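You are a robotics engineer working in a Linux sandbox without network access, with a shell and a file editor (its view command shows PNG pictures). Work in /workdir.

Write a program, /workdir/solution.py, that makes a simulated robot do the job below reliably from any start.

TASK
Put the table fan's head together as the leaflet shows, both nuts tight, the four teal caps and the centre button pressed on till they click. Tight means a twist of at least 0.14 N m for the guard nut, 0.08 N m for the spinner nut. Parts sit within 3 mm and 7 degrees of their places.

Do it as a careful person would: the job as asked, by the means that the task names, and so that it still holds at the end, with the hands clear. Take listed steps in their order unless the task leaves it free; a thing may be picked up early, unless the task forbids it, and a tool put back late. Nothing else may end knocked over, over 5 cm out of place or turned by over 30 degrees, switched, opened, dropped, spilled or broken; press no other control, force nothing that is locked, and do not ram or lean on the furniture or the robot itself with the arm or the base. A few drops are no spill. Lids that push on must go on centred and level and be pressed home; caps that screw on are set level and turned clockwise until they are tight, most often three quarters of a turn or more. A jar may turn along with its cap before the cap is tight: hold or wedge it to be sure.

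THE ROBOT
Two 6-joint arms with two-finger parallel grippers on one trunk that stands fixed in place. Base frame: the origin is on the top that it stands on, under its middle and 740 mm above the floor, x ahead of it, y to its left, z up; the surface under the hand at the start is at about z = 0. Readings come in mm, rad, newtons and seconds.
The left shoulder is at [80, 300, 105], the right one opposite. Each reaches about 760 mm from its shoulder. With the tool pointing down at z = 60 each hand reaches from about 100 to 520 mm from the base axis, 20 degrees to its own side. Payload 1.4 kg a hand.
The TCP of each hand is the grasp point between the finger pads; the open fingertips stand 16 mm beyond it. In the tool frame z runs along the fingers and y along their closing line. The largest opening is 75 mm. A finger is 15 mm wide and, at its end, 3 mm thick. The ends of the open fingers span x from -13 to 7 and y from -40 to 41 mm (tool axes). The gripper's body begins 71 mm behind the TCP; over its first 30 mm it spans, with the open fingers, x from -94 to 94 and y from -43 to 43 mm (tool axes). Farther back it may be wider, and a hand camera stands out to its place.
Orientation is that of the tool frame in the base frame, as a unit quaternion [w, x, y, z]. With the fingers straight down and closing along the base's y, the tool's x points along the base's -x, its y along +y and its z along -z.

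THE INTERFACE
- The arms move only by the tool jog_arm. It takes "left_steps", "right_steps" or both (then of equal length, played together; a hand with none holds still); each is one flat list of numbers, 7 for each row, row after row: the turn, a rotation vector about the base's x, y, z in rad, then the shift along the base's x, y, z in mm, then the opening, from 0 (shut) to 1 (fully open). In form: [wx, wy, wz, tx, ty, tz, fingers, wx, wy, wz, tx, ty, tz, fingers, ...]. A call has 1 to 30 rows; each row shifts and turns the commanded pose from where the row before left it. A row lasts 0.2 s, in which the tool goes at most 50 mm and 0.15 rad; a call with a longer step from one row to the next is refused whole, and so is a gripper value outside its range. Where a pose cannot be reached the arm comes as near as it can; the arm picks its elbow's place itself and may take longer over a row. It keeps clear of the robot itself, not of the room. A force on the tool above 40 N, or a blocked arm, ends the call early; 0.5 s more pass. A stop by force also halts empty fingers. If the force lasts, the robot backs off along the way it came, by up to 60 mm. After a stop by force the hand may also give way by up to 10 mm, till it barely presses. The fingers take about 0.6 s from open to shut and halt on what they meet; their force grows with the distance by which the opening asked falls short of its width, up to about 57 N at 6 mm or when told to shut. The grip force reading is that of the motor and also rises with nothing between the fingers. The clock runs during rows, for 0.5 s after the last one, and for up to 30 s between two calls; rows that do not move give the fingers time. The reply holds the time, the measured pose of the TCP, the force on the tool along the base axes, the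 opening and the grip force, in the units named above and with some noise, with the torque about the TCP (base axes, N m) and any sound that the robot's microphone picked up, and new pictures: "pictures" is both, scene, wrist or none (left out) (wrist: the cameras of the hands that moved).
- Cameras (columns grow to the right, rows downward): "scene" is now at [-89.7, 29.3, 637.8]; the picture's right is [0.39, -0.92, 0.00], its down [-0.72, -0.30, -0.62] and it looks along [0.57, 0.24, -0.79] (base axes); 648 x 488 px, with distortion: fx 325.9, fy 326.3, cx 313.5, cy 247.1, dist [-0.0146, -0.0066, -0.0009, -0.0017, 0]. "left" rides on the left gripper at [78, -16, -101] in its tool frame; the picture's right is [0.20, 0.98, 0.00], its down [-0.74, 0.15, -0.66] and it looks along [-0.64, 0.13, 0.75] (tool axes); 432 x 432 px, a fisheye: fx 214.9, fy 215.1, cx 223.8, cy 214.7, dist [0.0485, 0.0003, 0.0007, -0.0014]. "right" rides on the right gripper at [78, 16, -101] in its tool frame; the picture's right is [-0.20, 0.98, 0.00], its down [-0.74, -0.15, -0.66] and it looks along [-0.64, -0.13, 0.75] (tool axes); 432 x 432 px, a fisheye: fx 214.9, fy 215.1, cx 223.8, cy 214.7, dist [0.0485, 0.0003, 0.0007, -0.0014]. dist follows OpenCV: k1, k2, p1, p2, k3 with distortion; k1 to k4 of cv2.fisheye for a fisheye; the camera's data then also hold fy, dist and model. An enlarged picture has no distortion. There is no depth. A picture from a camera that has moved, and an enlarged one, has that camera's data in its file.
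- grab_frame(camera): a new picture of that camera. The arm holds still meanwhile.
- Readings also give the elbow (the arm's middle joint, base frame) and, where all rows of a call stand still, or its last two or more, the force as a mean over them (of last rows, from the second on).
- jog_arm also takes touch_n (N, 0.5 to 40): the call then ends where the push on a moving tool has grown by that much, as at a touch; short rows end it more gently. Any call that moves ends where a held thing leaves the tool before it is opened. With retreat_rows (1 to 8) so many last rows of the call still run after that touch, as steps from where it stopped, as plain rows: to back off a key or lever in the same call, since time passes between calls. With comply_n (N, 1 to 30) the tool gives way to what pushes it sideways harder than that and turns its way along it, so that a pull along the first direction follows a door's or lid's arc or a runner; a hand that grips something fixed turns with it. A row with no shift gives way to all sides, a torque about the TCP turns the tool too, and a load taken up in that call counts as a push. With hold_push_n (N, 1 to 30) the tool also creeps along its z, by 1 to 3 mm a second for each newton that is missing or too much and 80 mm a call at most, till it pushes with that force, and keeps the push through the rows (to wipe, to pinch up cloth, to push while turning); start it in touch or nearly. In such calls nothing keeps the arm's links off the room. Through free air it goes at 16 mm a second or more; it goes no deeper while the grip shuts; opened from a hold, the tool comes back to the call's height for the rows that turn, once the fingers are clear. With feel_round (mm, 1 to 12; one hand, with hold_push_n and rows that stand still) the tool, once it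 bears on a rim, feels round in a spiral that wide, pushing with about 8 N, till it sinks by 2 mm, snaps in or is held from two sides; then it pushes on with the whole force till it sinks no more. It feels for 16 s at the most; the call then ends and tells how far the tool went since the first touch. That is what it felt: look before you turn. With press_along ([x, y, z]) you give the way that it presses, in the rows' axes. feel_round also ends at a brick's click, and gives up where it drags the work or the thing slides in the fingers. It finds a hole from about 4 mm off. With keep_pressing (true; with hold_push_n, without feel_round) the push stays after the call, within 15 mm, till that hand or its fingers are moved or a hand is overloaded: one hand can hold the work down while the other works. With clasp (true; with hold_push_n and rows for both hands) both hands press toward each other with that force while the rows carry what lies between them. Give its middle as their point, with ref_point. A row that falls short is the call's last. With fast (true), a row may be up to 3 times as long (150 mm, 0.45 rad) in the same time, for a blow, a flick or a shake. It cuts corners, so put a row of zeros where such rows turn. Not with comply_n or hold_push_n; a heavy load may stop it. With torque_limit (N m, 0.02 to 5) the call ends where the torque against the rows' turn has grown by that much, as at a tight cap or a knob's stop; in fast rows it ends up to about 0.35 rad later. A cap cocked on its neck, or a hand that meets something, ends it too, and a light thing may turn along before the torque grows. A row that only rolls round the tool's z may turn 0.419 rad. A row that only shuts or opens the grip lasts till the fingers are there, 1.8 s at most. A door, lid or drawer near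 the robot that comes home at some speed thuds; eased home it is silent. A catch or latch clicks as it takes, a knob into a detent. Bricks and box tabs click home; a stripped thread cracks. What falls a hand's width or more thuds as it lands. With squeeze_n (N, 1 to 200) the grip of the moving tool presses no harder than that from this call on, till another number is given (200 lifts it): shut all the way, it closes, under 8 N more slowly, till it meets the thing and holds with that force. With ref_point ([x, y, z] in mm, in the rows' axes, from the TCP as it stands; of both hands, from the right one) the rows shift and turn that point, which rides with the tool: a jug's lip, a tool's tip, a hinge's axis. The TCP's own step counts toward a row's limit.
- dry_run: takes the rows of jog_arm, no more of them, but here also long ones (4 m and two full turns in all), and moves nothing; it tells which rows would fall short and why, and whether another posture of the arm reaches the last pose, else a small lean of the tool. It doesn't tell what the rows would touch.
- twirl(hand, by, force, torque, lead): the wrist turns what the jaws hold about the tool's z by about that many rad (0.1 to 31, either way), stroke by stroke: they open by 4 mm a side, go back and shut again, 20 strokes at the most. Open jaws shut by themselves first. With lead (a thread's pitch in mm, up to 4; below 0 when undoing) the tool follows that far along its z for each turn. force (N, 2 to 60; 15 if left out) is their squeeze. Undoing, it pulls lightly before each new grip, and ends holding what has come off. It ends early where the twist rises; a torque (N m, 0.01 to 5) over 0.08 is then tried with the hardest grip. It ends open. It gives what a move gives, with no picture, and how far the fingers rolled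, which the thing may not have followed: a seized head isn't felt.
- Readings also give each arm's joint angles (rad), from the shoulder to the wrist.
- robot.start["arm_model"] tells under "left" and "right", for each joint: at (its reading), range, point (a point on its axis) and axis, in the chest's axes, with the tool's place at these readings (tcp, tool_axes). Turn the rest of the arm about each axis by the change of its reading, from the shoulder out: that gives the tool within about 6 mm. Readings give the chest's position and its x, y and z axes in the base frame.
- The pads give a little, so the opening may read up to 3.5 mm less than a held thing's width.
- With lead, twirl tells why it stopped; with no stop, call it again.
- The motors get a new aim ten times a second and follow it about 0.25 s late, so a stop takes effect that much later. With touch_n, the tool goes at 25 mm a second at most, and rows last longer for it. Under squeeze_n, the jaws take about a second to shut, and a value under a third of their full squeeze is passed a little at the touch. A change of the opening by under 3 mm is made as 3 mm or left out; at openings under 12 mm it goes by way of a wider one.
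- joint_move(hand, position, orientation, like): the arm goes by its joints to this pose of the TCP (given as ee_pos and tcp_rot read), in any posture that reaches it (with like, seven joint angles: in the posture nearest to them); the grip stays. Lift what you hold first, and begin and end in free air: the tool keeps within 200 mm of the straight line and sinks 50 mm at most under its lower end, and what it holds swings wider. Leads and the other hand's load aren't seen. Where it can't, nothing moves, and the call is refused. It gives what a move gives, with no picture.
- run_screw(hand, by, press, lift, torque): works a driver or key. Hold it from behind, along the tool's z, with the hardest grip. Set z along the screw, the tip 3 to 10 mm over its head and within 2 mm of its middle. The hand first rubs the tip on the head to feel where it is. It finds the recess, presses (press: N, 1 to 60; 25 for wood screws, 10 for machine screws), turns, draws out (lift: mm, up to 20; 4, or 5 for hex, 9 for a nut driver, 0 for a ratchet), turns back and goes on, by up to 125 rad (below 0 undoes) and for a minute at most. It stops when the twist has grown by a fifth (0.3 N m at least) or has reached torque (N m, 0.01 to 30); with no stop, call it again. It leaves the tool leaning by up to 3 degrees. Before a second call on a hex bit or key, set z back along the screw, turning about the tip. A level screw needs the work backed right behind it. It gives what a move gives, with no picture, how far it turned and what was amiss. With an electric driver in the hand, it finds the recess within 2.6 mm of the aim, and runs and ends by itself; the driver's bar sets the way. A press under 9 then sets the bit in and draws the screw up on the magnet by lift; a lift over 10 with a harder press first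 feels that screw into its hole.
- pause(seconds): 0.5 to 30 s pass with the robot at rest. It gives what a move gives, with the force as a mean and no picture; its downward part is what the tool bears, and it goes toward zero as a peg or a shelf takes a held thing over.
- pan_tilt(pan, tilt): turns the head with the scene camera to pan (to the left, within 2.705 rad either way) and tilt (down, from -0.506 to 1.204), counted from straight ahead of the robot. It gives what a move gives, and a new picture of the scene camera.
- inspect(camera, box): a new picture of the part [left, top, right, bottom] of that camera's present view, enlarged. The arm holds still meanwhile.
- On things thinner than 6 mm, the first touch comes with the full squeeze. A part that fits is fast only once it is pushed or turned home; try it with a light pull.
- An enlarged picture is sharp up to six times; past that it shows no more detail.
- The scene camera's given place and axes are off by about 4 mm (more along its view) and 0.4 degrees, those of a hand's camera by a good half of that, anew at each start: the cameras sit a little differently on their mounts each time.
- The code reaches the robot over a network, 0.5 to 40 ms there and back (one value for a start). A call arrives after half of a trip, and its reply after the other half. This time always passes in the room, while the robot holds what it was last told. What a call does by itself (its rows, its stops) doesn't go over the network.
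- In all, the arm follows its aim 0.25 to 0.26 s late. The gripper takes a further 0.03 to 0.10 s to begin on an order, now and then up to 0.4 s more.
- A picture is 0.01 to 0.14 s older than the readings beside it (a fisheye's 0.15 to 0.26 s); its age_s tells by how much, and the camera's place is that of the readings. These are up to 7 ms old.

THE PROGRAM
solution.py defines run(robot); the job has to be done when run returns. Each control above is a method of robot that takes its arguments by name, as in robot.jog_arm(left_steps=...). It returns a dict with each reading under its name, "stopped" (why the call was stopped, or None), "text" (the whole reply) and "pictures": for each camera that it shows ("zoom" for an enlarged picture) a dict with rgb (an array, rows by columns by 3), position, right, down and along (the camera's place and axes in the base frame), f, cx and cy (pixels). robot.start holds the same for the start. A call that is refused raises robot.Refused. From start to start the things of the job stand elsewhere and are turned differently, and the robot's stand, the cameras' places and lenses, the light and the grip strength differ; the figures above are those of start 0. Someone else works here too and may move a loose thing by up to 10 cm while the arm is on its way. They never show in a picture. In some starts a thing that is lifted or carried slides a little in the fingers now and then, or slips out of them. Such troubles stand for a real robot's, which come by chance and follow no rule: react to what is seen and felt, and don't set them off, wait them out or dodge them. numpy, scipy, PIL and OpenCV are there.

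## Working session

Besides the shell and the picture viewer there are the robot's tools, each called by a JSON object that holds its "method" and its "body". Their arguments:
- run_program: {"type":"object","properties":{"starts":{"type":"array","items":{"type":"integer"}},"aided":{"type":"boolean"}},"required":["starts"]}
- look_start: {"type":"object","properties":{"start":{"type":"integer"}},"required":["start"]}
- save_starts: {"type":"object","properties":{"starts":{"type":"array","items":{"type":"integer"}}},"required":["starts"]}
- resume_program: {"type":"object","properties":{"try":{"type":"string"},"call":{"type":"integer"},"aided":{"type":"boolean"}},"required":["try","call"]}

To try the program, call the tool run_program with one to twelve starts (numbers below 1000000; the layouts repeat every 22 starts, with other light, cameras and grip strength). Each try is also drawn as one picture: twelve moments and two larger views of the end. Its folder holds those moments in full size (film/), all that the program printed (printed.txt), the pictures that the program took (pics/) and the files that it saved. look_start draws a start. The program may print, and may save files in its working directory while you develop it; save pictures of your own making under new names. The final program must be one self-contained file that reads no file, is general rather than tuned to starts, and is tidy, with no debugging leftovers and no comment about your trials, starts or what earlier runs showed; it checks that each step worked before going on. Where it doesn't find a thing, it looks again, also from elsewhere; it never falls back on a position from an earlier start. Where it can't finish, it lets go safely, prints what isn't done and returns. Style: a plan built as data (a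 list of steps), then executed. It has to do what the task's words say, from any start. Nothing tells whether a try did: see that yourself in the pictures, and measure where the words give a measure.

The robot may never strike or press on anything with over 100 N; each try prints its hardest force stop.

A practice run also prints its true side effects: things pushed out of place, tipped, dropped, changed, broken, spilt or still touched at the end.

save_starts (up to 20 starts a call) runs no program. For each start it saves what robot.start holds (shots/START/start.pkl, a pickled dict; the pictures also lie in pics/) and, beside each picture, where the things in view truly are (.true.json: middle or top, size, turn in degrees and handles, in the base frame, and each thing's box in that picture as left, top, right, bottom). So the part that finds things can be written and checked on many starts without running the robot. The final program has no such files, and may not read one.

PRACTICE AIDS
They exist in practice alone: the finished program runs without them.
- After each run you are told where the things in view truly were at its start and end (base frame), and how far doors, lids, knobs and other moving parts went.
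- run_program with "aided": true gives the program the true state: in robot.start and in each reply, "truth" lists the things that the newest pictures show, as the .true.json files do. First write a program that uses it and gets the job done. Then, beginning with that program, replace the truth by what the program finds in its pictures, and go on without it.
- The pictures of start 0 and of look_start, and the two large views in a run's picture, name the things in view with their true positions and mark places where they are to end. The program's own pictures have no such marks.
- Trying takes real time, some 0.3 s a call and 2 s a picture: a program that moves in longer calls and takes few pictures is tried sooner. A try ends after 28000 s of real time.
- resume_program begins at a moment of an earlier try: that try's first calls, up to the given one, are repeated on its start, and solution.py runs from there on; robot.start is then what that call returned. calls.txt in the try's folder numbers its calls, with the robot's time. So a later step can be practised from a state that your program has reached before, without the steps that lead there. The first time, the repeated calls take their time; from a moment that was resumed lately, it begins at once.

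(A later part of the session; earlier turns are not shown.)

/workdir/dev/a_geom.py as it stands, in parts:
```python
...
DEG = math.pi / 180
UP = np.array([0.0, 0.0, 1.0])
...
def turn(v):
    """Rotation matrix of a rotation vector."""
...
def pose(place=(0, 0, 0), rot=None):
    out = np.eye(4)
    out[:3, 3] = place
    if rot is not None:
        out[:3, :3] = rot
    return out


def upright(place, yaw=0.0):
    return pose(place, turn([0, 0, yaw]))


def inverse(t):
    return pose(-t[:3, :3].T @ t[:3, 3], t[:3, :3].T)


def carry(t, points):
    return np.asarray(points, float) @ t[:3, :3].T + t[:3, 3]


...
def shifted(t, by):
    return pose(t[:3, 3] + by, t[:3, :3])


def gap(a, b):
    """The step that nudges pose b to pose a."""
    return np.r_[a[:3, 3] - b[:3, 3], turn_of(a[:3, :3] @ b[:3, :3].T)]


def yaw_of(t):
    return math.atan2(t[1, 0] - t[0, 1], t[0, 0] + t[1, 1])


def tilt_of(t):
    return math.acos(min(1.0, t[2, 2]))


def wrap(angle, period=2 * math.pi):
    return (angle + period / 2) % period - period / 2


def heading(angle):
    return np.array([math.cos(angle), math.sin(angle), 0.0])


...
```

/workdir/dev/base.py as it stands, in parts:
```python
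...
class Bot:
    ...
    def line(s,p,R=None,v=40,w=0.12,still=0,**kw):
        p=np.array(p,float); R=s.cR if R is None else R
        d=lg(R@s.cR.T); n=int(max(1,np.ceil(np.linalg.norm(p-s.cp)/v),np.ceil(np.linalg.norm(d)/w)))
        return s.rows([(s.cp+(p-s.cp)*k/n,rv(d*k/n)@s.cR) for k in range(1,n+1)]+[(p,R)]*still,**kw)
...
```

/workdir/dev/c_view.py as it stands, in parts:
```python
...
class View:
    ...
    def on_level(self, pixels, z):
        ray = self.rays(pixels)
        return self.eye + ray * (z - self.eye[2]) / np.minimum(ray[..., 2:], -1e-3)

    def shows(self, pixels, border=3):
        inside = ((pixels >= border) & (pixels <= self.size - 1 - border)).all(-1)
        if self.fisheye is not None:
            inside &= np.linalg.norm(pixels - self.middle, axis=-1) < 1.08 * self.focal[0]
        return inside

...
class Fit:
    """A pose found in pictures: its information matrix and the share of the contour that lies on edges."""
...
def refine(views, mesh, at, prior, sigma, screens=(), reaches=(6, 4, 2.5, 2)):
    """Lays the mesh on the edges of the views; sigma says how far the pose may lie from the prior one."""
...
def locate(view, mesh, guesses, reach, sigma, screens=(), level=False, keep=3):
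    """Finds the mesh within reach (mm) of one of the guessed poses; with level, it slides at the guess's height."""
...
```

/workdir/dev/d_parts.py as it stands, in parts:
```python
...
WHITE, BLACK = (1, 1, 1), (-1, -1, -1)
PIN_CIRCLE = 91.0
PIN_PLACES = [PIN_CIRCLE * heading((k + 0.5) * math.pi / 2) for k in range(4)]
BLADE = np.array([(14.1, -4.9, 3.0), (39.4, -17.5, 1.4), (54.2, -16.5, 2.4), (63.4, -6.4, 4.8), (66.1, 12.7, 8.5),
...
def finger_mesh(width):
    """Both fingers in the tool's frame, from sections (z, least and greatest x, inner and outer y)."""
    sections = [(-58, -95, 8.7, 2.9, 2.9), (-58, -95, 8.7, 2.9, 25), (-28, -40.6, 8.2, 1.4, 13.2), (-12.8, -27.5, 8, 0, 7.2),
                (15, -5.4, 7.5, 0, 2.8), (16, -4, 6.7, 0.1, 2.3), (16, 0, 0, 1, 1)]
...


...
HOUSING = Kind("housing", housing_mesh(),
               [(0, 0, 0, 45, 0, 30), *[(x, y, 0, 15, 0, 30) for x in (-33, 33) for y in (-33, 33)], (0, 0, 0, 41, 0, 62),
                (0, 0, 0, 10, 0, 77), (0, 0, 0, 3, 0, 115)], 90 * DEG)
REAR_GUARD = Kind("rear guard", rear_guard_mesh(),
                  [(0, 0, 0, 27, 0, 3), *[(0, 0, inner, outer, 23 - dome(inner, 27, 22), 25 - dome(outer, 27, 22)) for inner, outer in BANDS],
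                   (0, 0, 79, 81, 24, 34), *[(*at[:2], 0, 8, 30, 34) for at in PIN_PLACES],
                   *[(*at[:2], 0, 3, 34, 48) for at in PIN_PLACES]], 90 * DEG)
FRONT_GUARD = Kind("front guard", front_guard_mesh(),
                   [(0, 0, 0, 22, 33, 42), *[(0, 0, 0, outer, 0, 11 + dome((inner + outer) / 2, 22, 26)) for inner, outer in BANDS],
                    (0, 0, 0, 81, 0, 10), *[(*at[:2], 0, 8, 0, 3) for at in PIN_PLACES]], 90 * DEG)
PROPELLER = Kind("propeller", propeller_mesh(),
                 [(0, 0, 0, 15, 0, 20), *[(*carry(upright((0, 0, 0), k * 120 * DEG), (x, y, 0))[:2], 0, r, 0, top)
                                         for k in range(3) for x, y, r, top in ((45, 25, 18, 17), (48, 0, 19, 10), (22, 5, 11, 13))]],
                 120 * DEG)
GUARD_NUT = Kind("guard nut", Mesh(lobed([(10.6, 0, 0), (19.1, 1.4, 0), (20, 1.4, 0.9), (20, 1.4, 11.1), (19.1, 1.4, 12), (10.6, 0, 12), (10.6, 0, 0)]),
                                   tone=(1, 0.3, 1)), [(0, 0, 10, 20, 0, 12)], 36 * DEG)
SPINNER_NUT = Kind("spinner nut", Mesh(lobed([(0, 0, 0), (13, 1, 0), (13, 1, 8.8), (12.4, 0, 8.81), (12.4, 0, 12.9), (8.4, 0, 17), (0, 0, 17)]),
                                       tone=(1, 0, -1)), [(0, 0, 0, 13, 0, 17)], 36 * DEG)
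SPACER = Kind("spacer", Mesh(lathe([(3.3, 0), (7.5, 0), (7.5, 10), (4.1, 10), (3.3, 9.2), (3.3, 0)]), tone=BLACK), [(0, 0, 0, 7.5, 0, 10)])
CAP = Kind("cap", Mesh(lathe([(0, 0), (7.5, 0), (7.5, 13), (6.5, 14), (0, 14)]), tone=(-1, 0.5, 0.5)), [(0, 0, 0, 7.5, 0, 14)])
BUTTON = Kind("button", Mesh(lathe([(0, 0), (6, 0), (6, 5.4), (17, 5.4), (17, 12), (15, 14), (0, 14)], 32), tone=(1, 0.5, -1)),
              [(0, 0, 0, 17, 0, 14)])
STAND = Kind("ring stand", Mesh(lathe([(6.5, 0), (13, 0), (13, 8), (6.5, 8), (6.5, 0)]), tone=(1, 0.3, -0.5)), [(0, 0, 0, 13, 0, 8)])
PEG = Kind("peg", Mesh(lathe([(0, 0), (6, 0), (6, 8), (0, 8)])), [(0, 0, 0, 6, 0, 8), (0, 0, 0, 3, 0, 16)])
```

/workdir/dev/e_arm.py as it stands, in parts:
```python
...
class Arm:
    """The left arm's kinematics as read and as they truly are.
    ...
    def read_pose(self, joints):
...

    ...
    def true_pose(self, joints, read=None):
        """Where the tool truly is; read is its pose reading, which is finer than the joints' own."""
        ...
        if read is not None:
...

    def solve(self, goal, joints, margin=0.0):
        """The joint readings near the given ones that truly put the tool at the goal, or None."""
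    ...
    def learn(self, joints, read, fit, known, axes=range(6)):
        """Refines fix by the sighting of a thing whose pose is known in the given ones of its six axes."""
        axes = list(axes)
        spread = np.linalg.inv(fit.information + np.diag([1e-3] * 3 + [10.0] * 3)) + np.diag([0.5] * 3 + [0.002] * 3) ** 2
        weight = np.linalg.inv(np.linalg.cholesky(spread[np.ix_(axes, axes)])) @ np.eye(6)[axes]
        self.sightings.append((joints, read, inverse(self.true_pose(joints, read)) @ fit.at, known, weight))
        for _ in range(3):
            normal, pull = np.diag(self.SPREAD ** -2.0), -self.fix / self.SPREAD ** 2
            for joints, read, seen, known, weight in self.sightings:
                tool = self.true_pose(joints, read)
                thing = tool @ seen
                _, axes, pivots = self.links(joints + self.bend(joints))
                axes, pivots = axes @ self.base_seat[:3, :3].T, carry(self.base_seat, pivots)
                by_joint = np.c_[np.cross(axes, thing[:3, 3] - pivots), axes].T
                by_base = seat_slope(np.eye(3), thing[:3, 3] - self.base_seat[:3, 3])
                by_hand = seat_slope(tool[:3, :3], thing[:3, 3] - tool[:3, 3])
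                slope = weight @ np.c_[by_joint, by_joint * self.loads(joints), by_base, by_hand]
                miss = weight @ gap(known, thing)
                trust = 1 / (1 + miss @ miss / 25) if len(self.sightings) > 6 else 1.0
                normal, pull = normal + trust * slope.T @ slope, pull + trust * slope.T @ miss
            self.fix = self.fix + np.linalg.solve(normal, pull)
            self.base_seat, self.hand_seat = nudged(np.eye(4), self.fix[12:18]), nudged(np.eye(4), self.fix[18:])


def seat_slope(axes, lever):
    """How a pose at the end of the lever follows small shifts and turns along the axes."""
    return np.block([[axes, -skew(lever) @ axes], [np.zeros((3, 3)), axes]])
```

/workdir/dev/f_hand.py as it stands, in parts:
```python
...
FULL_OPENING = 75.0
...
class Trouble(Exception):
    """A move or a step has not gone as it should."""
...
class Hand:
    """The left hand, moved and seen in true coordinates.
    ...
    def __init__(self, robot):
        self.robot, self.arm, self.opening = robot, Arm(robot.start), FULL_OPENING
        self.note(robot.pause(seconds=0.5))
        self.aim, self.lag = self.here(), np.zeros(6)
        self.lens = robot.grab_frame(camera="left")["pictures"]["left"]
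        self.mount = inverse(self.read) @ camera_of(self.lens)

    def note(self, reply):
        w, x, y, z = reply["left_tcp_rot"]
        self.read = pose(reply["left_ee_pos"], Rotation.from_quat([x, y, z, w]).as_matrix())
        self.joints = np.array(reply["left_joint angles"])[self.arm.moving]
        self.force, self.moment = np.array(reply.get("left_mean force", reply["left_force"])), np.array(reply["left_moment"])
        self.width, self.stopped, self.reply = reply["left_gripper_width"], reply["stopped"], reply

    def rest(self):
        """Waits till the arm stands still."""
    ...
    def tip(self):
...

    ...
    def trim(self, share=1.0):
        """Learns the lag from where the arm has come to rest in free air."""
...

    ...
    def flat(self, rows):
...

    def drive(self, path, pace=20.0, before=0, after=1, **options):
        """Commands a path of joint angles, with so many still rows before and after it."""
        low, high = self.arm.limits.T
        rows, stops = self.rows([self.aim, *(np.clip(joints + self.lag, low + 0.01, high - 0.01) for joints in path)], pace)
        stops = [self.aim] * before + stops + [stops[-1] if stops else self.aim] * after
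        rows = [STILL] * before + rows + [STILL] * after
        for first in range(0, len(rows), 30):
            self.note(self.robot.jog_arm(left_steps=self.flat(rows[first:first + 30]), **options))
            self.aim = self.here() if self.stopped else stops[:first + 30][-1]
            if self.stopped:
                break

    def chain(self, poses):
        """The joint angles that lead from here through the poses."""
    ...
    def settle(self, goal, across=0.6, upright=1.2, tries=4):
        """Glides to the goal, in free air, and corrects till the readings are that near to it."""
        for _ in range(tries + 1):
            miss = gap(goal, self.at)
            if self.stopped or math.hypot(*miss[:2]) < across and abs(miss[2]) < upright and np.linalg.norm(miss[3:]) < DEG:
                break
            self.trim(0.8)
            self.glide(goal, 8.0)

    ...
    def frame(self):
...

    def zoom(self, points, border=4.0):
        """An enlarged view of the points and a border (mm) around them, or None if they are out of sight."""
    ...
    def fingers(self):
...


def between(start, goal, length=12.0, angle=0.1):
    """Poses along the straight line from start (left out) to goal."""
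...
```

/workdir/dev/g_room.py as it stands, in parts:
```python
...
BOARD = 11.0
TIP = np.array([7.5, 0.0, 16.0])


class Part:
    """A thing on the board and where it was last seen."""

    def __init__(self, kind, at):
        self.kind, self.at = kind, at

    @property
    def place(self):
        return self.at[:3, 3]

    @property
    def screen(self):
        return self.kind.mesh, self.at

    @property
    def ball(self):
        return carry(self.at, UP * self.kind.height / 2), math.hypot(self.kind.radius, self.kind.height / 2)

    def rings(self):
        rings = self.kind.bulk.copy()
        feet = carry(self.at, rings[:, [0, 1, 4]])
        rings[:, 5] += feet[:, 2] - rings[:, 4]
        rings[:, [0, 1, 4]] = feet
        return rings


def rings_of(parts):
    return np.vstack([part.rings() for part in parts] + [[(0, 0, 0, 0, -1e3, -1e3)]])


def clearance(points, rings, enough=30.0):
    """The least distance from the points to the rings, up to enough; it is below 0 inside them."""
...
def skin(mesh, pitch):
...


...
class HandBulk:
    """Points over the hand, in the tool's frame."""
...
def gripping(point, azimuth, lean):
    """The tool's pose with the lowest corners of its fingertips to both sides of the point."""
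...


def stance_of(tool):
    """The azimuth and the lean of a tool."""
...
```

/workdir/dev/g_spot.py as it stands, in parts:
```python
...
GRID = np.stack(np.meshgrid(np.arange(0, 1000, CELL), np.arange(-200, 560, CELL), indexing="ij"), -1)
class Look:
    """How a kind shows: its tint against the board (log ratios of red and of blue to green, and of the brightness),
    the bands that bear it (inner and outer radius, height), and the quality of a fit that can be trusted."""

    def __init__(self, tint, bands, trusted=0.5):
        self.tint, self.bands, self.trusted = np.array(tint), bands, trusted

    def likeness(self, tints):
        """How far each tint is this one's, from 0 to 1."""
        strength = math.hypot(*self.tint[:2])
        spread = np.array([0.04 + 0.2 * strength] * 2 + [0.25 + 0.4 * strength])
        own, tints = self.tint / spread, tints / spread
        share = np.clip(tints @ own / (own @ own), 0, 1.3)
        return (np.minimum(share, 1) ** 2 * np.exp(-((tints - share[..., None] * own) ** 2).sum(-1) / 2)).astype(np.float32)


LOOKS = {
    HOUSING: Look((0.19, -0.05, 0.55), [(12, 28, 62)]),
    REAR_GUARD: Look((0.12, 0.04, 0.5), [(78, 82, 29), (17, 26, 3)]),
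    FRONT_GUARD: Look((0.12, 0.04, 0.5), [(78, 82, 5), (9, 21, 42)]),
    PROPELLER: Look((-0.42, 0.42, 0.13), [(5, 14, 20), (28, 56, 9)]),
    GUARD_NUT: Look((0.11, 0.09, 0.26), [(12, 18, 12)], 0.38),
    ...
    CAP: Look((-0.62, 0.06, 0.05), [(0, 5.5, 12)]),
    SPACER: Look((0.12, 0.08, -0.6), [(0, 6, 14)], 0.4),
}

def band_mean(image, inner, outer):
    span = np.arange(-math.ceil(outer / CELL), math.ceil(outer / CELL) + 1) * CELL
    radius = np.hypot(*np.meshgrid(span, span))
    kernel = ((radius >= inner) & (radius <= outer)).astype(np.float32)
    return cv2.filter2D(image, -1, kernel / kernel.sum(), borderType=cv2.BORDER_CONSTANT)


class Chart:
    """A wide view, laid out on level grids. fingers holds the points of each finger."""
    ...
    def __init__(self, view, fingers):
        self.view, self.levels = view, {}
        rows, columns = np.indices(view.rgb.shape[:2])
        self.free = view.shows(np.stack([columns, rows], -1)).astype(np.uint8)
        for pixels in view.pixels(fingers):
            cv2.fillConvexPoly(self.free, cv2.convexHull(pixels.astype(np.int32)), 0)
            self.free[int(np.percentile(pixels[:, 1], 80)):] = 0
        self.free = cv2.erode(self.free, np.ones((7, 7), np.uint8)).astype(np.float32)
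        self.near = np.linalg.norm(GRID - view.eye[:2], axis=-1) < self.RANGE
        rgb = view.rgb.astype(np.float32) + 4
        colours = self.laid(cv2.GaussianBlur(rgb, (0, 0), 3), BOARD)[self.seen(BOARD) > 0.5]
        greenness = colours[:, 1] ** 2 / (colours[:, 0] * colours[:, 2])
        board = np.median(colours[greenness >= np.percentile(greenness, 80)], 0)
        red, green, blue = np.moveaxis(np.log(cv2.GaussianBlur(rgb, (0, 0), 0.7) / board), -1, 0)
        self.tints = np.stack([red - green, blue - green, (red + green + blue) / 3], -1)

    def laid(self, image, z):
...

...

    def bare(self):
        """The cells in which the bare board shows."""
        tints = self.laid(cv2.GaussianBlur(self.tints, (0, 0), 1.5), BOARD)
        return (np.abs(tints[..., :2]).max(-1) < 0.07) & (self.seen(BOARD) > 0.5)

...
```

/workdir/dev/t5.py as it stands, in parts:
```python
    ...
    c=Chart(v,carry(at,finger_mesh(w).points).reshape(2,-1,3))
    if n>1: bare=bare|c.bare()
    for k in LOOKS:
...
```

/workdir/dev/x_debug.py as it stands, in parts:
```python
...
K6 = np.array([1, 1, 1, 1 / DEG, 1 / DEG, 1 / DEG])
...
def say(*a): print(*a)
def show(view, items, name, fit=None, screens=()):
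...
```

View /workdir/pics/m.png

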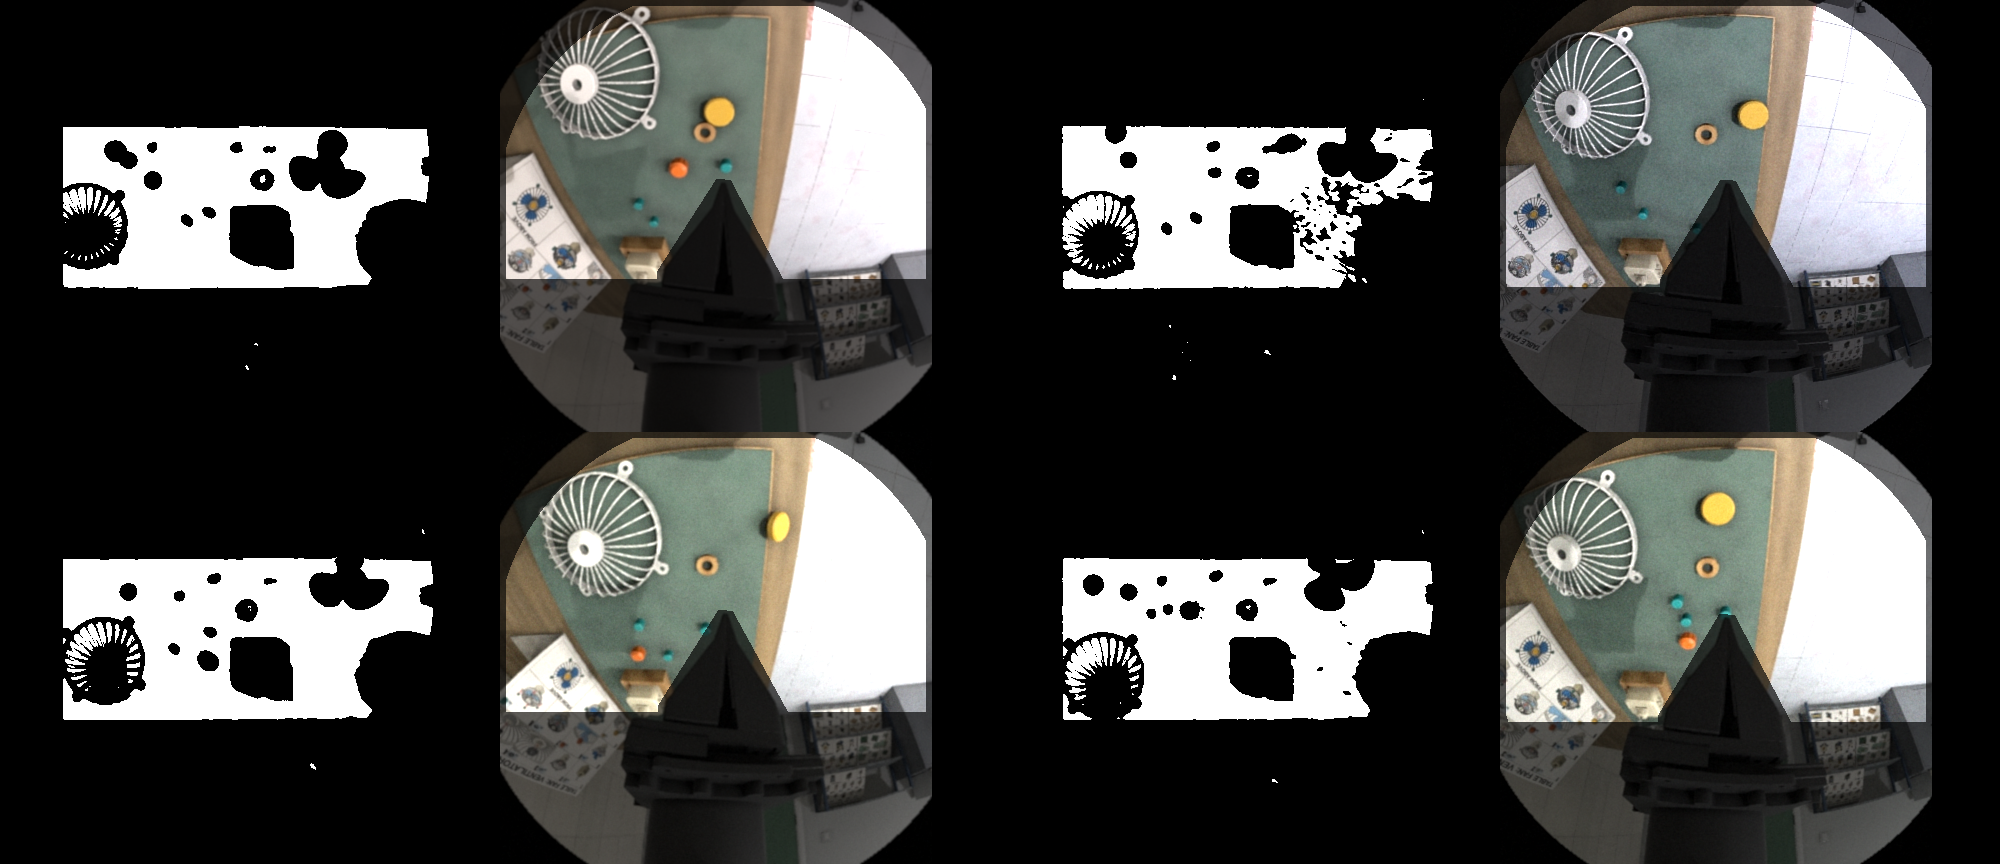

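```bash
cd /workdir/dev; python - <<'E'
import re
def sub(f,a,b,n=1):
    s=open(f).read(); assert s.count(a)>=1,(f,a); open(f,'w').write(s.replace(a,b,n))
sub('g_spot.py','''        colours = self.laid(cv2.GaussianBlur(rgb, (0, 0), 3), BOARD)[self.seen(BOARD) > 0.5]
        greenness = colours[:, 1] ** 2 / (colours[:, 0] * colours[:, 2])
        board = np.median(colours[greenness >= np.percentile(greenness, 80)], 0)
        red, green, blue = np.moveaxis(np.log(cv2.GaussianBlur(rgb, (0, 0), 0.7) / board), -1, 0)
        self.tints = np.stack([red - green, blue - green, (red + green + blue) / 3], -1)
''','''        ground = np.linalg.norm(view.on_level(pixels, BOARD) - view.eye, axis=-1) < self.RANGE
        tints = tints_of(view.rgb, 2.5)[ground & (self.free > 0)]
        board = np.median(tints[np.argsort(tints[:, 0] + tints[:, 1])[:len(tints) // 5]], 0)
        board = np.median(tints[np.abs(tints - board)[:, :2].max(1) < 0.08], 0)
        self.tints = tints_of(view.rgb, 0.7) - board
        self.bare = (np.abs(self.laid(tints_of(view.rgb, 1.7) - board, BOARD)[..., :2]).max(-1) < 0.07) * self.seen(BOARD)
''')
sub('g_spot.py','''        rows, columns = np.indices(view.rgb.shape[:2])
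        self.free = view.shows(np.stack([columns, rows], -1)).astype(np.uint8)
        for pixels in view.pixels(fingers):
            cv2.fillConvexPoly(self.free, cv2.convexHull(pixels.astype(np.int32)), 0)
            self.free[int(np.percentile(pixels[:, 1], 80)):] = 0
''','''        pixels = np.dstack(np.indices(view.rgb.shape[:2])[::-1])
        self.free = view.shows(pixels).astype(np.uint8)
        for finger in view.pixels(fingers):
            cv2.fillConvexPoly(self.free, cv2.convexHull(finger.astype(np.int32)), 0)
            self.free[int(np.percentile(finger[:, 1], 80)):] = 0
''')
sub('g_spot.py','        rgb = view.rgb.astype(np.float32) + 4\n','')
s=open('g_spot.py').read()
i=s.index('    def bare(self):')
s=s[:i]+'''    def spots(self, kind, most=8):
        """The likeliest places of things of this kind, on or next to the board, each with its score."""
        look = LOOKS[kind]
        like, foot = look.likeness(self.tints) * self.free, BOARD + look.feet[0]
        score = 1.0
        for inner, outer, height in look.bands:
            seen = band_mean(self.seen(foot + height), inner, outer)
            score = score * band_mean(self.laid(like, foot + height) * self.near, inner, outer).clip(0) / np.maximum(seen, 0.75)
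        around = np.minimum(self.laid(like, foot), self.laid(like, foot + look.bands[0][2]))
        edge = max(outer for _, outer, _ in look.bands) * 1.15 + 4
        score = score ** (1 / len(look.bands)) - band_mean(around, edge, edge + 8)
        score *= np.minimum(band_mean(self.bare, kind.radius, kind.radius + 24) / 0.15, 1)
        found = []
        while len(found) < most and score.max() > 0.3:
            cell = np.unravel_index(np.argmax(score), score.shape)
            found.append((float(score[cell]), np.r_[GRID[cell], foot]))
            score[np.linalg.norm(GRID - GRID[cell], axis=-1) < min(1.8 * kind.radius, 45) + 3] = 0
        return found
'''
s=s.replace('''def band_mean(''','''def tints_of(rgb, blur):
    red, green, blue = np.moveaxis(np.log(cv2.GaussianBlur(rgb.astype(np.float32), (0, 0), blur) + 4), -1, 0)
    return np.dstack([red - green, blue - green, (red + green + blue) / 3])


def band_mean(''')
s=s.replace('''height), and the quality of a fit that can be trusted."""

    def __init__(self, tint, bands, trusted=0.5):
        self.tint, self.bands, self.trusted = np.array(tint), bands, trusted''','''height), the quality of a fit that can be trusted, and the heights
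    over the board at which it may stand."""

    def __init__(self, tint, bands, trusted=0.5, feet=(0.0,)):
        self.tint, self.bands, self.trusted, self.feet = np.array(tint), bands, trusted, feet''')
s=s.replace('[(0, 6, 14)], 0.4)','[(0, 6, 6)], 0.4, (PEG_SHOULDER, 0.0))')
open('g_spot.py','w').write(s)
sub('d_parts.py','PIN_CIRCLE = 91.0\n','PEG_SHOULDER = 8.0\nPIN_CIRCLE = 91.0\n')
sub('t5.py','c.bare()','(c.bare>0.5)')

sub('g_room.py','''    """A thing on the board and where it was last seen."""

    def __init__(self, kind, at):
        self.kind, self.at = kind, at
''','''    """A thing and where it was last seen; once it sits on a host, it goes along with that."""

    def __init__(self, kind, local, host=None):
        self.kind, self.local, self.host = kind, local, host

    @property
    def at(self):
        return self.host.at @ self.local if self.host else self.local

    @at.setter
    def at(self, there):
        self.local, self.host = there, None

    @property
    def tipped(self):
        return tilt_of(self.at) > 10 * DEG
''')
sub('g_room.py','''    return np.vstack([part.rings() for part in parts] + [[(0, 0, 0, 0, -1e3, -1e3)]])''','''    return np.vstack([part.rings() for part in parts] + [OTHER_SIDE])''')
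sub('g_room.py','''TIP = np.array([7.5, 0.0, 16.0])
''','''TIP = np.array([7.5, 0.0, 16.0])
OTHER_SIDE = np.array([(x, -190, 0, 130, 0, 300) for x in range(380, 800, 50)], float)
''')
sub('e_arm.py','''def seat_slope(''','''    def anchor(self):
        """Moves the true frame so that the arm's base stands in it as it is read; gives that move."""
        move = inverse(upright(self.base_seat[:3, 3] * [1, 1, 0], yaw_of(self.base_seat)))
        self.base_seat = move @ self.base_seat
        return move


def seat_slope(''')
s=open('e_arm.py').read().replace('self.fix[18:])\n\n\n    def anchor','self.fix[18:])\n\n    def anchor'); open('e_arm.py','w').write(s)
sub('f_hand.py','''        self.width, self.stopped, self.reply = reply["left_gripper_width"], reply["stopped"], reply
''','''        self.width, self.stopped, self.reply = reply["left_gripper_width"], reply["stopped"], reply
        self.sounds += [line for line in reply["text"].splitlines() if line.startswith("heard")]
''')
sub('f_hand.py','''Arm(robot.start), FULL_OPENING
''','''Arm(robot.start), FULL_OPENING
        self.sounds = []
''')
sub('f_hand.py','''            if self.stopped:
                break

    def chain''','''            if self.stopped and "torque" in self.stopped:
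                break
            if self.stopped:
                raise Trouble(f"the arm was stopped: {self.stopped.split(';')[0]}")

    def chain''')
sub('f_hand.py','if self.stopped or math.hypot','if math.hypot')
E
python t5.py
cat > h_bench.py <<'E'


# ---------------------------------------------------------------- looking and moving among the parts

RESTING = (6, 6, 1.5, 0.01, 0.01, 0.3)
TIPPED = (8, 8, 5, 0.2, 0.2, 0.3)


class Bench:
    """The hand among the parts."""

    def __init__(self, robot):
        self.robot, self.hand, self.bulk = robot, Hand(robot), HandBulk()
        self.arm, self.parts, self.held, self.in_hand = self.hand.arm, [], None, None

    def others(self, *left_out):
        return [part for part in self.parts if part is not self.held and part not in left_out]

    def moving_points(self):
        points = self.bulk.points(max(self.hand.opening, self.hand.width))
        if self.held:
            points = np.vstack([points, carry(self.in_hand, skin(self.held.kind.mesh, 9.0))])
        return points

    def room_along(self, path, points, rings):
        """The least clearance of the tool's points, from the rings and the board, on a path of joint readings."""
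        least = 30.0
        for start, end in zip(path, path[1:]):
            count = 1 + int(np.abs(end - start) @ [50, 50, 35, 20, 15, 10])
            for k in range(count + 1):
                there = carry(self.arm.true_pose(start + (end - start) * k / count), points)
                least = min(least, clearance(there, rings), there[:, 2].min() - BOARD)
        return least

    def allowed(self, path):
        """Whether the robot agrees to the path of joint readings."""
        stops = [start + (end - start) * k / 4 for start, end in zip(path, path[1:]) for k in range(4)] + [path[-1]]
        poses = [self.arm.read_pose(joints) for joints in stops]
        try:
            text = self.robot.dry_run(left_steps=self.hand.flat([gap(b, a) for a, b in zip(poses, poses[1:])]))["text"]
        except self.robot.Refused:
            return False
        return "fall short" not in text

    def raised(self, tool, joints, height):
        """Joint readings with the fingertips at least that high, leaning more or drawn back where need be."""
        tip, (azimuth, lean) = carry(tool, TIP), stance_of(tool)
        if tip[2] >= height:
            return joints
        for more, back in ((0, 0), (5, 0), (10, 0), (15, 10), (10, 30), (20, 30), (10, 60), (25, 60), (15, 100)):
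            point = np.r_[tip[:2], height] - back * heading(self.arm.bearing(tip))
            found = self.arm.solve(gripping(point, azimuth, lean + more * DEG), joints, 0.02)
            if found is not None:
                return found
        return None

    def rise(self, by):
        """Lifts the empty fingers straight up."""
        hand = self.hand
        path = [self.raised(hand.at, hand.joints, hand.tip[2] + by * share) for share in (0.5, 1.0)]
        hand.drive([joints for joints in path if joints is not None], 10.0, after=0)

    def travel(self, goal):
        """Takes the hand to the goal over whatever stands between."""
        here, there = self.hand.here(), self.arm.solve(goal, self.arm.home)
        if there is None:
            raise Trouble("a pose is out of reach")
        points, rings = self.moving_points(), rings_of(self.others())
        start, end = (self.room_along([joints, joints], points, rings) for joints in (here, there))
        wanted = min(12.0, *(room - 0.2 * abs(room) - 0.3 for room in (start, max(end, -2.0))))
        for height in (0, 60, 90, 120, 150, 175, 200, 230):
            path = [here, self.raised(self.hand.at, here, height), self.raised(goal, there, height), there]
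            if all(joints is not None for joints in path) and self.room_along(path, points, rings) >= wanted and self.allowed(path):
                break
        else:
            raise Trouble("no free way for the hand")
        self.hand.drive(path[1:], 22.0 if self.held else 35.0, after=0)
        self.hand.rest()
        self.hand.trim(0.4)

    def screens(self, part):
        """The fingers and the parts that may hide some of this one from the camera."""
        eye, found = (self.hand.at @ self.hand.mount)[:3, 3], [self.hand.fingers()]
        middle, size = part.ball
        for other in self.parts:
            centre, radius = other.ball
            share = np.clip((centre - eye) @ (middle - eye) / np.sum((middle - eye) ** 2), 0, 1)
            if other is not part and np.linalg.norm(eye + share * (middle - eye) - centre) < radius + share * size:
                found.append(other.screen)
        return found

    def sight(self, part, reach, sigma, guesses=None, level=False, view=None):
        """Fits the part, from the guessed poses, to an enlarged picture of where it is expected."""
        mesh = part.kind.mesh
        view = view or self.hand.zoom(carry(part.at, mesh.points), reach + 2)
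        if view is None:
            return Fit(part.at, np.zeros((6, 6)), 0.0, 0), None
        screens = self.screens(part)
        fit = locate(view, mesh, guesses or [part.at], reach, sigma, screens, level)
        show(view, [(mesh, fit.at)], part.kind.name, fit, screens)
        return fit, view

    def sight_lying(self, part, reach):
        """Finds a loose part within reach of where it is thought to lie; tells whether it did."""
        kind, look = part.kind, LOOKS[part.kind]
        if part.tipped:
            fit, _ = self.sight(part, reach, TIPPED)
        else:
            eye, middle = (self.hand.at @ self.hand.mount)[:3, 3], part.ball[0]
            moves = [(middle - eye) * (BOARD + foot - part.place[2]) / (middle - eye)[2] for foot in look.feet]
            guesses = [at for move in moves for at in turned(shifted(part.at, move), kind, 12)]
            fit, view = self.sight(part, reach, RESTING, guesses, level=True)
            if kind.period and view:
                fit, _ = self.sight(part, 1, RESTING, turned(fit.at, kind, 3), level=True, view=view)
        say(' lying', kind.name, f'{fit.quality:.2f}', fit.count, fit.at[:3, 3], gap(fit.at, part.at) * K6)
        if fit.quality < look.trusted or fit.count < 25:
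            return False
        part.at = fit.at if part.tipped else upright(fit.at[:3, 3], yaw_of(fit.at))
        return True


def turned(at, kind, step):
    """The pose at all turns that look different, so close that the part's rim goes about step mm from one to the next."""
    count = math.ceil(kind.period * kind.radius / step) if kind.period else 1
    return [at @ upright((0, 0, 0), wrap(k / count, 1) * (kind.period or 0)) for k in range(count)]


def deepened(at, eye, shares):
    """The pose at several distances along the line of sight."""
    return [shifted(at, (at[:3, 3] - eye) * share) for share in shares]
E
cat > h_find.py <<'E'


# ---------------------------------------------------------------- finding the parts

COUNTS = {REAR_GUARD: 1, FRONT_GUARD: 1, PROPELLER: 1, GUARD_NUT: 1, BUTTON: 1, SPINNER_NUT: 1, CAP: 4, STAND: 1, SPACER: 1}
LOOKOUTS = [(490, -8), (340, -20), (200, -50), (170, -12)]
SPARE_LOOKOUTS = [(340, 2), (470, -22), (420, -35), (270, -35), (180, -70), (180, 15), (490, 3)]
CALIBRATION_STANCES = [(-110, 100, 165, 0, 25), (-10, 0, 160, 0, 35), (0, 0, 145, 40, 35), (0, 0, 145, -40, 35), (0, 0, 180, 0, 50),
                       (-45, 0, 130, 0, 18), (65, -15, 170, 15, 45), (-75, 40, 100, -30, 25), (-60, -50, 130, 35, 28)]
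UNCALIBRATED = (10, 10, 10, 0.1, 0.1, 0.1)
DEPTHS = (0, -0.03, 0.03, -0.06, 0.06)


class Finder(Bench):
    """Finds the parts, and the arm's own errors."""

    def __init__(self, robot):
        super().__init__(robot)
        self.housing, self.bare = None, np.zeros(GRID.shape[:2], bool)

    def all_of(self, kind):
        return [part for part in self.parts if part.kind is kind]

    def charts(self, lookouts):
        """A chart from each lookout (distance from the arm's base, bearing in degrees) that the hand can get to."""
        hand = self.hand
        for distance, bearing in lookouts:
            distance = np.clip(distance, 170, 490)
            height, lean = (np.interp(distance, (170, 200, 340, 490), row) for row in ((150, 168, 168, 175), (5, 10, 10, 30)))
            hand.opening = 0.0
            try:
                self.travel(gripping(np.r_[self.arm.pivots[0, :2], height] + distance * heading(bearing * DEG), bearing * DEG, lean * DEG))
            except Trouble as trouble:
                say('lookout', distance, bearing, trouble)
                continue
            chart = Chart(hand.frame(), carry(hand.at, finger_mesh(hand.width).points).reshape(2, -1, 3))
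            show(chart.view, [part.screen for part in self.parts], f'lookout {distance:.0f} {bearing:.0f}')
            yield chart

    def find_housing(self):
        for chart in self.charts([(300, -15)] + LOOKOUTS + SPARE_LOOKOUTS):
            for score, place in chart.spots(HOUSING, 3):
                part = Part(HOUSING, pose(place))
                guesses = [at for start in deepened(part.at, chart.view.eye, DEPTHS) for at in turned(start, HOUSING, 12)]
                fit, _ = self.sight(part, 30, UNCALIBRATED, guesses)
                say('housing', f'{score:.2f} {fit.quality:.2f}', place, fit.at[:3, 3], yaw_of(fit.at) / DEG)
                if fit.quality > LOOKS[HOUSING].trusted:
                    part.at = upright(np.r_[fit.at[:2, 3], BOARD], yaw_of(fit.at))
                    self.housing, self.parts = part, [part]
                    return
        raise Trouble("the housing is not to be seen")

    def find_fingers(self):
        """Corrects the camera's mount by where the fingers show in its pictures; tells whether they did."""
        hand, mesh, sigma = self.hand, finger_mesh(self.hand.width), (3, 3, 3, 1e-5, 1e-5, 1e-5)
        tips = [carry(hand.at, [(x, side * (hand.width / 2 + 3), z) for x in (-20, 7) for z in (-20, 16)]) for side in (-1, 1)]
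        both, *each = [hand.zoom(points) for points in (np.vstack(tips), *tips)]
        fit = locate(both, mesh, deepened(hand.at, both.eye, (0, -0.02, 0.02)), 6, sigma)
        fit = refine(each, mesh, fit.at, hand.at, sigma, reaches=(8, 6, 4, 3))
        for view in each: show(view, [(mesh, fit.at)], "fingers", fit)
        say('fingers', f'{fit.quality:.2f}', gap(fit.at, hand.at)[:3])
        if fit.quality > 0.35:
            hand.mount = inverse(fit.at) @ both.camera
        return fit.quality > 0.35

    def calibrate(self):
        """Learns the arm's errors from the housing, seen in several postures."""
        hand, housing, fingers_found = self.hand, self.housing, False
        out, hand.opening = heading(self.arm.bearing(housing.place)), FULL_OPENING
        for along, beside, height, swing, lean in CALIBRATION_STANCES:
            point = housing.place + along * out + beside * np.cross(UP, out) + height * UP
            try:
                self.travel(gripping(point, self.arm.bearing(point) + swing * DEG, lean * DEG))
            except Trouble as trouble:
                say('stance', trouble)
                continue
            fingers_found = fingers_found or self.find_fingers()
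            learnt = len(self.arm.sightings)
            guesses = deepened(housing.at, (hand.at @ hand.mount)[:3, 3], DEPTHS if learnt < 3 else (0,))
            fit, view = self.sight(housing, 6 if learnt >= 3 else 16 if learnt else 30, UNCALIBRATED, guesses)
            say(' cal', f'{fit.quality:.2f}', gap(fit.at, housing.at) * K6)
            if fit.quality > 0.45:
                self.arm.learn(view.joints, view.read, fit, housing.at)
        if len(self.arm.sightings) < 6 or not fingers_found:
            raise Trouble("too few pictures show the housing and the fingers clearly")
        housing.at = self.arm.anchor() @ housing.at

    def is_taken(self, part):
        """Whether another known thing stands where this one is thought to be."""
        middle = part.ball[0][None]
        for other in self.others(part):
            if {part.kind, other.kind} not in ({BUTTON, STAND}, {SPACER, PEG}):
                rings = other.rings()
                rings = rings[rings[:, 4] < BOARD + 40] * [1, 1, 0, 1, 0, 1] + [0, 0, 0, 0, 0, 30]
                if clearance(middle, rings) < 0.6 * min(part.kind.radius, 20):
                    return True
        return False

    def recognise(self, part, chart, near=None):
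        """Looks for the part in the chart, wherever no other known thing stands; tells whether it was found."""
        spots = chart.spots(part.kind)
        if near is not None:
            spots.sort(key=lambda spot: np.linalg.norm(spot[1] - near) / 400 - spot[0])
        tried = 0
        for score, place in spots:
            part.at = pose(place)
            if tried < 3 and not self.is_taken(part):
                tried += 1
                say('spot', part.kind.name, f'{score:.2f}', place)
                if (self.sight_lying(part, 6 + 0.15 * part.kind.radius) or score > 0.5 and self.sight_tipped(part)) and not self.is_taken(part):
                    return True
        return False

    def sight_tipped(self, part):
        """Finds a small part that lies tipped at about its place; tells whether it did."""
        if part.kind not in (BUTTON, CAP, SPINNER_NUT):
            return False
        middle, centred = part.ball[0], pose(-UP * part.kind.height / 2)
        guesses = [pose(middle, turn(heading(way) * tilt * DEG)) @ centred
                   for tilt in (25, 45, 65, 90) for way in np.arange(12) * 30 * DEG]
        fit, _ = self.sight(part, 14, TIPPED, guesses, level=True)
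        say(' tipped', f'{fit.quality:.2f}', fit.count, fit.at[:3, 3], tilt_of(fit.at) / DEG)
        if fit.quality < LOOKS[part.kind].trusted + 0.1 or fit.count < 25:
            return False
        part.at = fit.at
        return True

    def missing(self):
        return [kind for kind, count in COUNTS.items() if len(self.all_of(kind)) < count]

    def survey(self):
        """Finds all the parts, and the bare stretches of the board."""
        for number, chart in enumerate(self.charts(LOOKOUTS + SPARE_LOOKOUTS), 1):
            self.bare |= chart.bare > 0.5
            for kind in self.missing():
                while kind in self.missing() and self.recognise(part := Part(kind, np.eye(4)), chart):
                    self.parts.append(part)
            if number >= len(LOOKOUTS) and set(self.missing()) <= {STAND}:
                return
        raise Trouble("not to be seen: " + ", ".join(kind.name for kind in self.missing() if kind is not STAND))

    def search(self, part):
        """Finds a part again that is not where it was."""
        last = part.at
        distance, bearing = np.linalg.norm((part.place - self.arm.pivots[0])[:2]), self.arm.bearing(part.place) / DEG
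        nearby = [(distance - 30, bearing), (distance - 110, bearing + 12), (distance + 30, bearing - 12)]
        for chart in self.charts(nearby + LOOKOUTS + SPARE_LOOKOUTS):
            if self.recognise(part, chart, last[:3, 3]):
                return
            part.at = last
        raise Trouble(f"the {part.kind.name} is not to be seen")
E
```

```text
housing 
  true 0.46/14 0.82/3 0.82/7 0.78/24 0.89/24 0.57/17 0.80/6 0.84/7 0.75/16 0.49/15 0.50/15 0.81/4 0.86/7 0.81/13 0.37/24 0.56/18 0.79/10 0.85/7 0.79/10 0.52/20 
  false 58 0.88@494,120 0.84@498,126 0.79@494,130 0.54@536,110 0.49@454,116 0.48@452,118 0.45@480,138 0.44@480,138
rear guard 
  true 0.85/1 0.82/1 0.81/1 0.82/1 
  false 55 0.68@490,-114 0.63@458,-114 0.62@482,-114 0.62@454,-116 0.62@386,-84 0.59@392,-90 0.58@500,-106 0.54@404,-102
front guard 
  true 0.67/1 0.76/2 0.68/2 0.72/1 0.71/1 0.75/1 0.70/1 0.71/1 
  false 42 0.53@396,-118 0.45@452,-114 0.43@454,-114 0.43@450,-116 0.42@410,-116 0.42@408,-116 0.39@812,60 0.39@466,-106
propeller 
  true 0.75/5 0.73/5 0.64/9 0.72/5 0.64/10 0.35/14 0.72/8 0.73/13 0.61/4 0.71/8 0.72/11 
  false 26 0.51@696,230 0.49@644,178 0.49@622,256 0.49@622,214 0.48@636,222 0.47@702,208 0.45@648,258 0.45@642,224
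guard nut 
  true 0.93/2 0.91/2 0.93/3 0.81/6 0.92/5 0.46/1 0.94/2 0.78/6 0.94/8 0.49/1 0.95/2 0.86/6 0.93/5 0.53/1 0.93/2 0.87/6 
  false 40 0.41@382,-44 0.40@694,-44 0.40@266,36 0.40@262,66 0.38@730,74 0.38@724,80 0.38@720,62 0.38@266,74
spinner nut 
  true 0.97/5 0.97/2 0.91/4 0.88/4 0.79/9 0.93/2 0.79/4 0.84/6 0.89/2 0.70/5 0.72/2 0.94/3 0.97/2 0.79/3 0.83/3 
  false 1 0.33@550,270
button 
  true 0.96/2 0.97/2 0.79/3 0.95/2 0.35/7 0.64/4 0.86/3 0.98/0 
  false 0
ring stand 
  true 0.88/7 0.83/1 0.83/1 0.85/5 0.86/1 0.88/1 0.84/9 0.83/1 0.83/1 0.86/5 0.85/1 0.86/1 
  false 51 0.69@498,134 0.67@504,134 0.65@506,134 0.62@504,134 0.61@500,132 0.60@550,134 0.59@552,132 0.59@548,134
cap 
  true 0.98/6 0.97/4 0.97/6 0.95/3 0.98/2 0.98/2 0.95/4 0.84/3 0.98/1 0.93/2 0.90/3 0.87/5 0.98/1 0.92/3 0.89/3 0.97/4 0.95/5 0.91/5 0.88/5 0.98/2 0.97/1 0.92/1 0.90/1 0.94/4 0.93/2 0.93/5 0.92/2 0.92/3 0.75/2 0.99/6 0.99/8 0.98/8 0.98/8 0.99/0 0.99/1 0.98/2 0.95/1 0.97/2 0.91/5 0.89/4 0.86/3 0.93/2 0.90/2 0.82/4 0.98/4 0.98/2 0.97/4 0.97/4 0.99/1 0.98/2 0.97/2 0.86/1 0.97/2 0.97/2 0.93/2 0.92/4 0.97/1 0.89/1 0.80/4 
  false 0
spacer 
  true 0.62/5 0.66/1 0.60/2 0.46/12 0.48/1 0.54/2 0.36/6 0.60/15 0.63/1 0.64/1 0.33/5 0.56/10 0.61/1 0.58/2 
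  false 24 0.63@514,202 0.61@524,200 0.56@500,204 0.56@490,202 0.56@488,196 0.51@496,208 0.50@482,200 0.49@488,202
18.58802580833435
```

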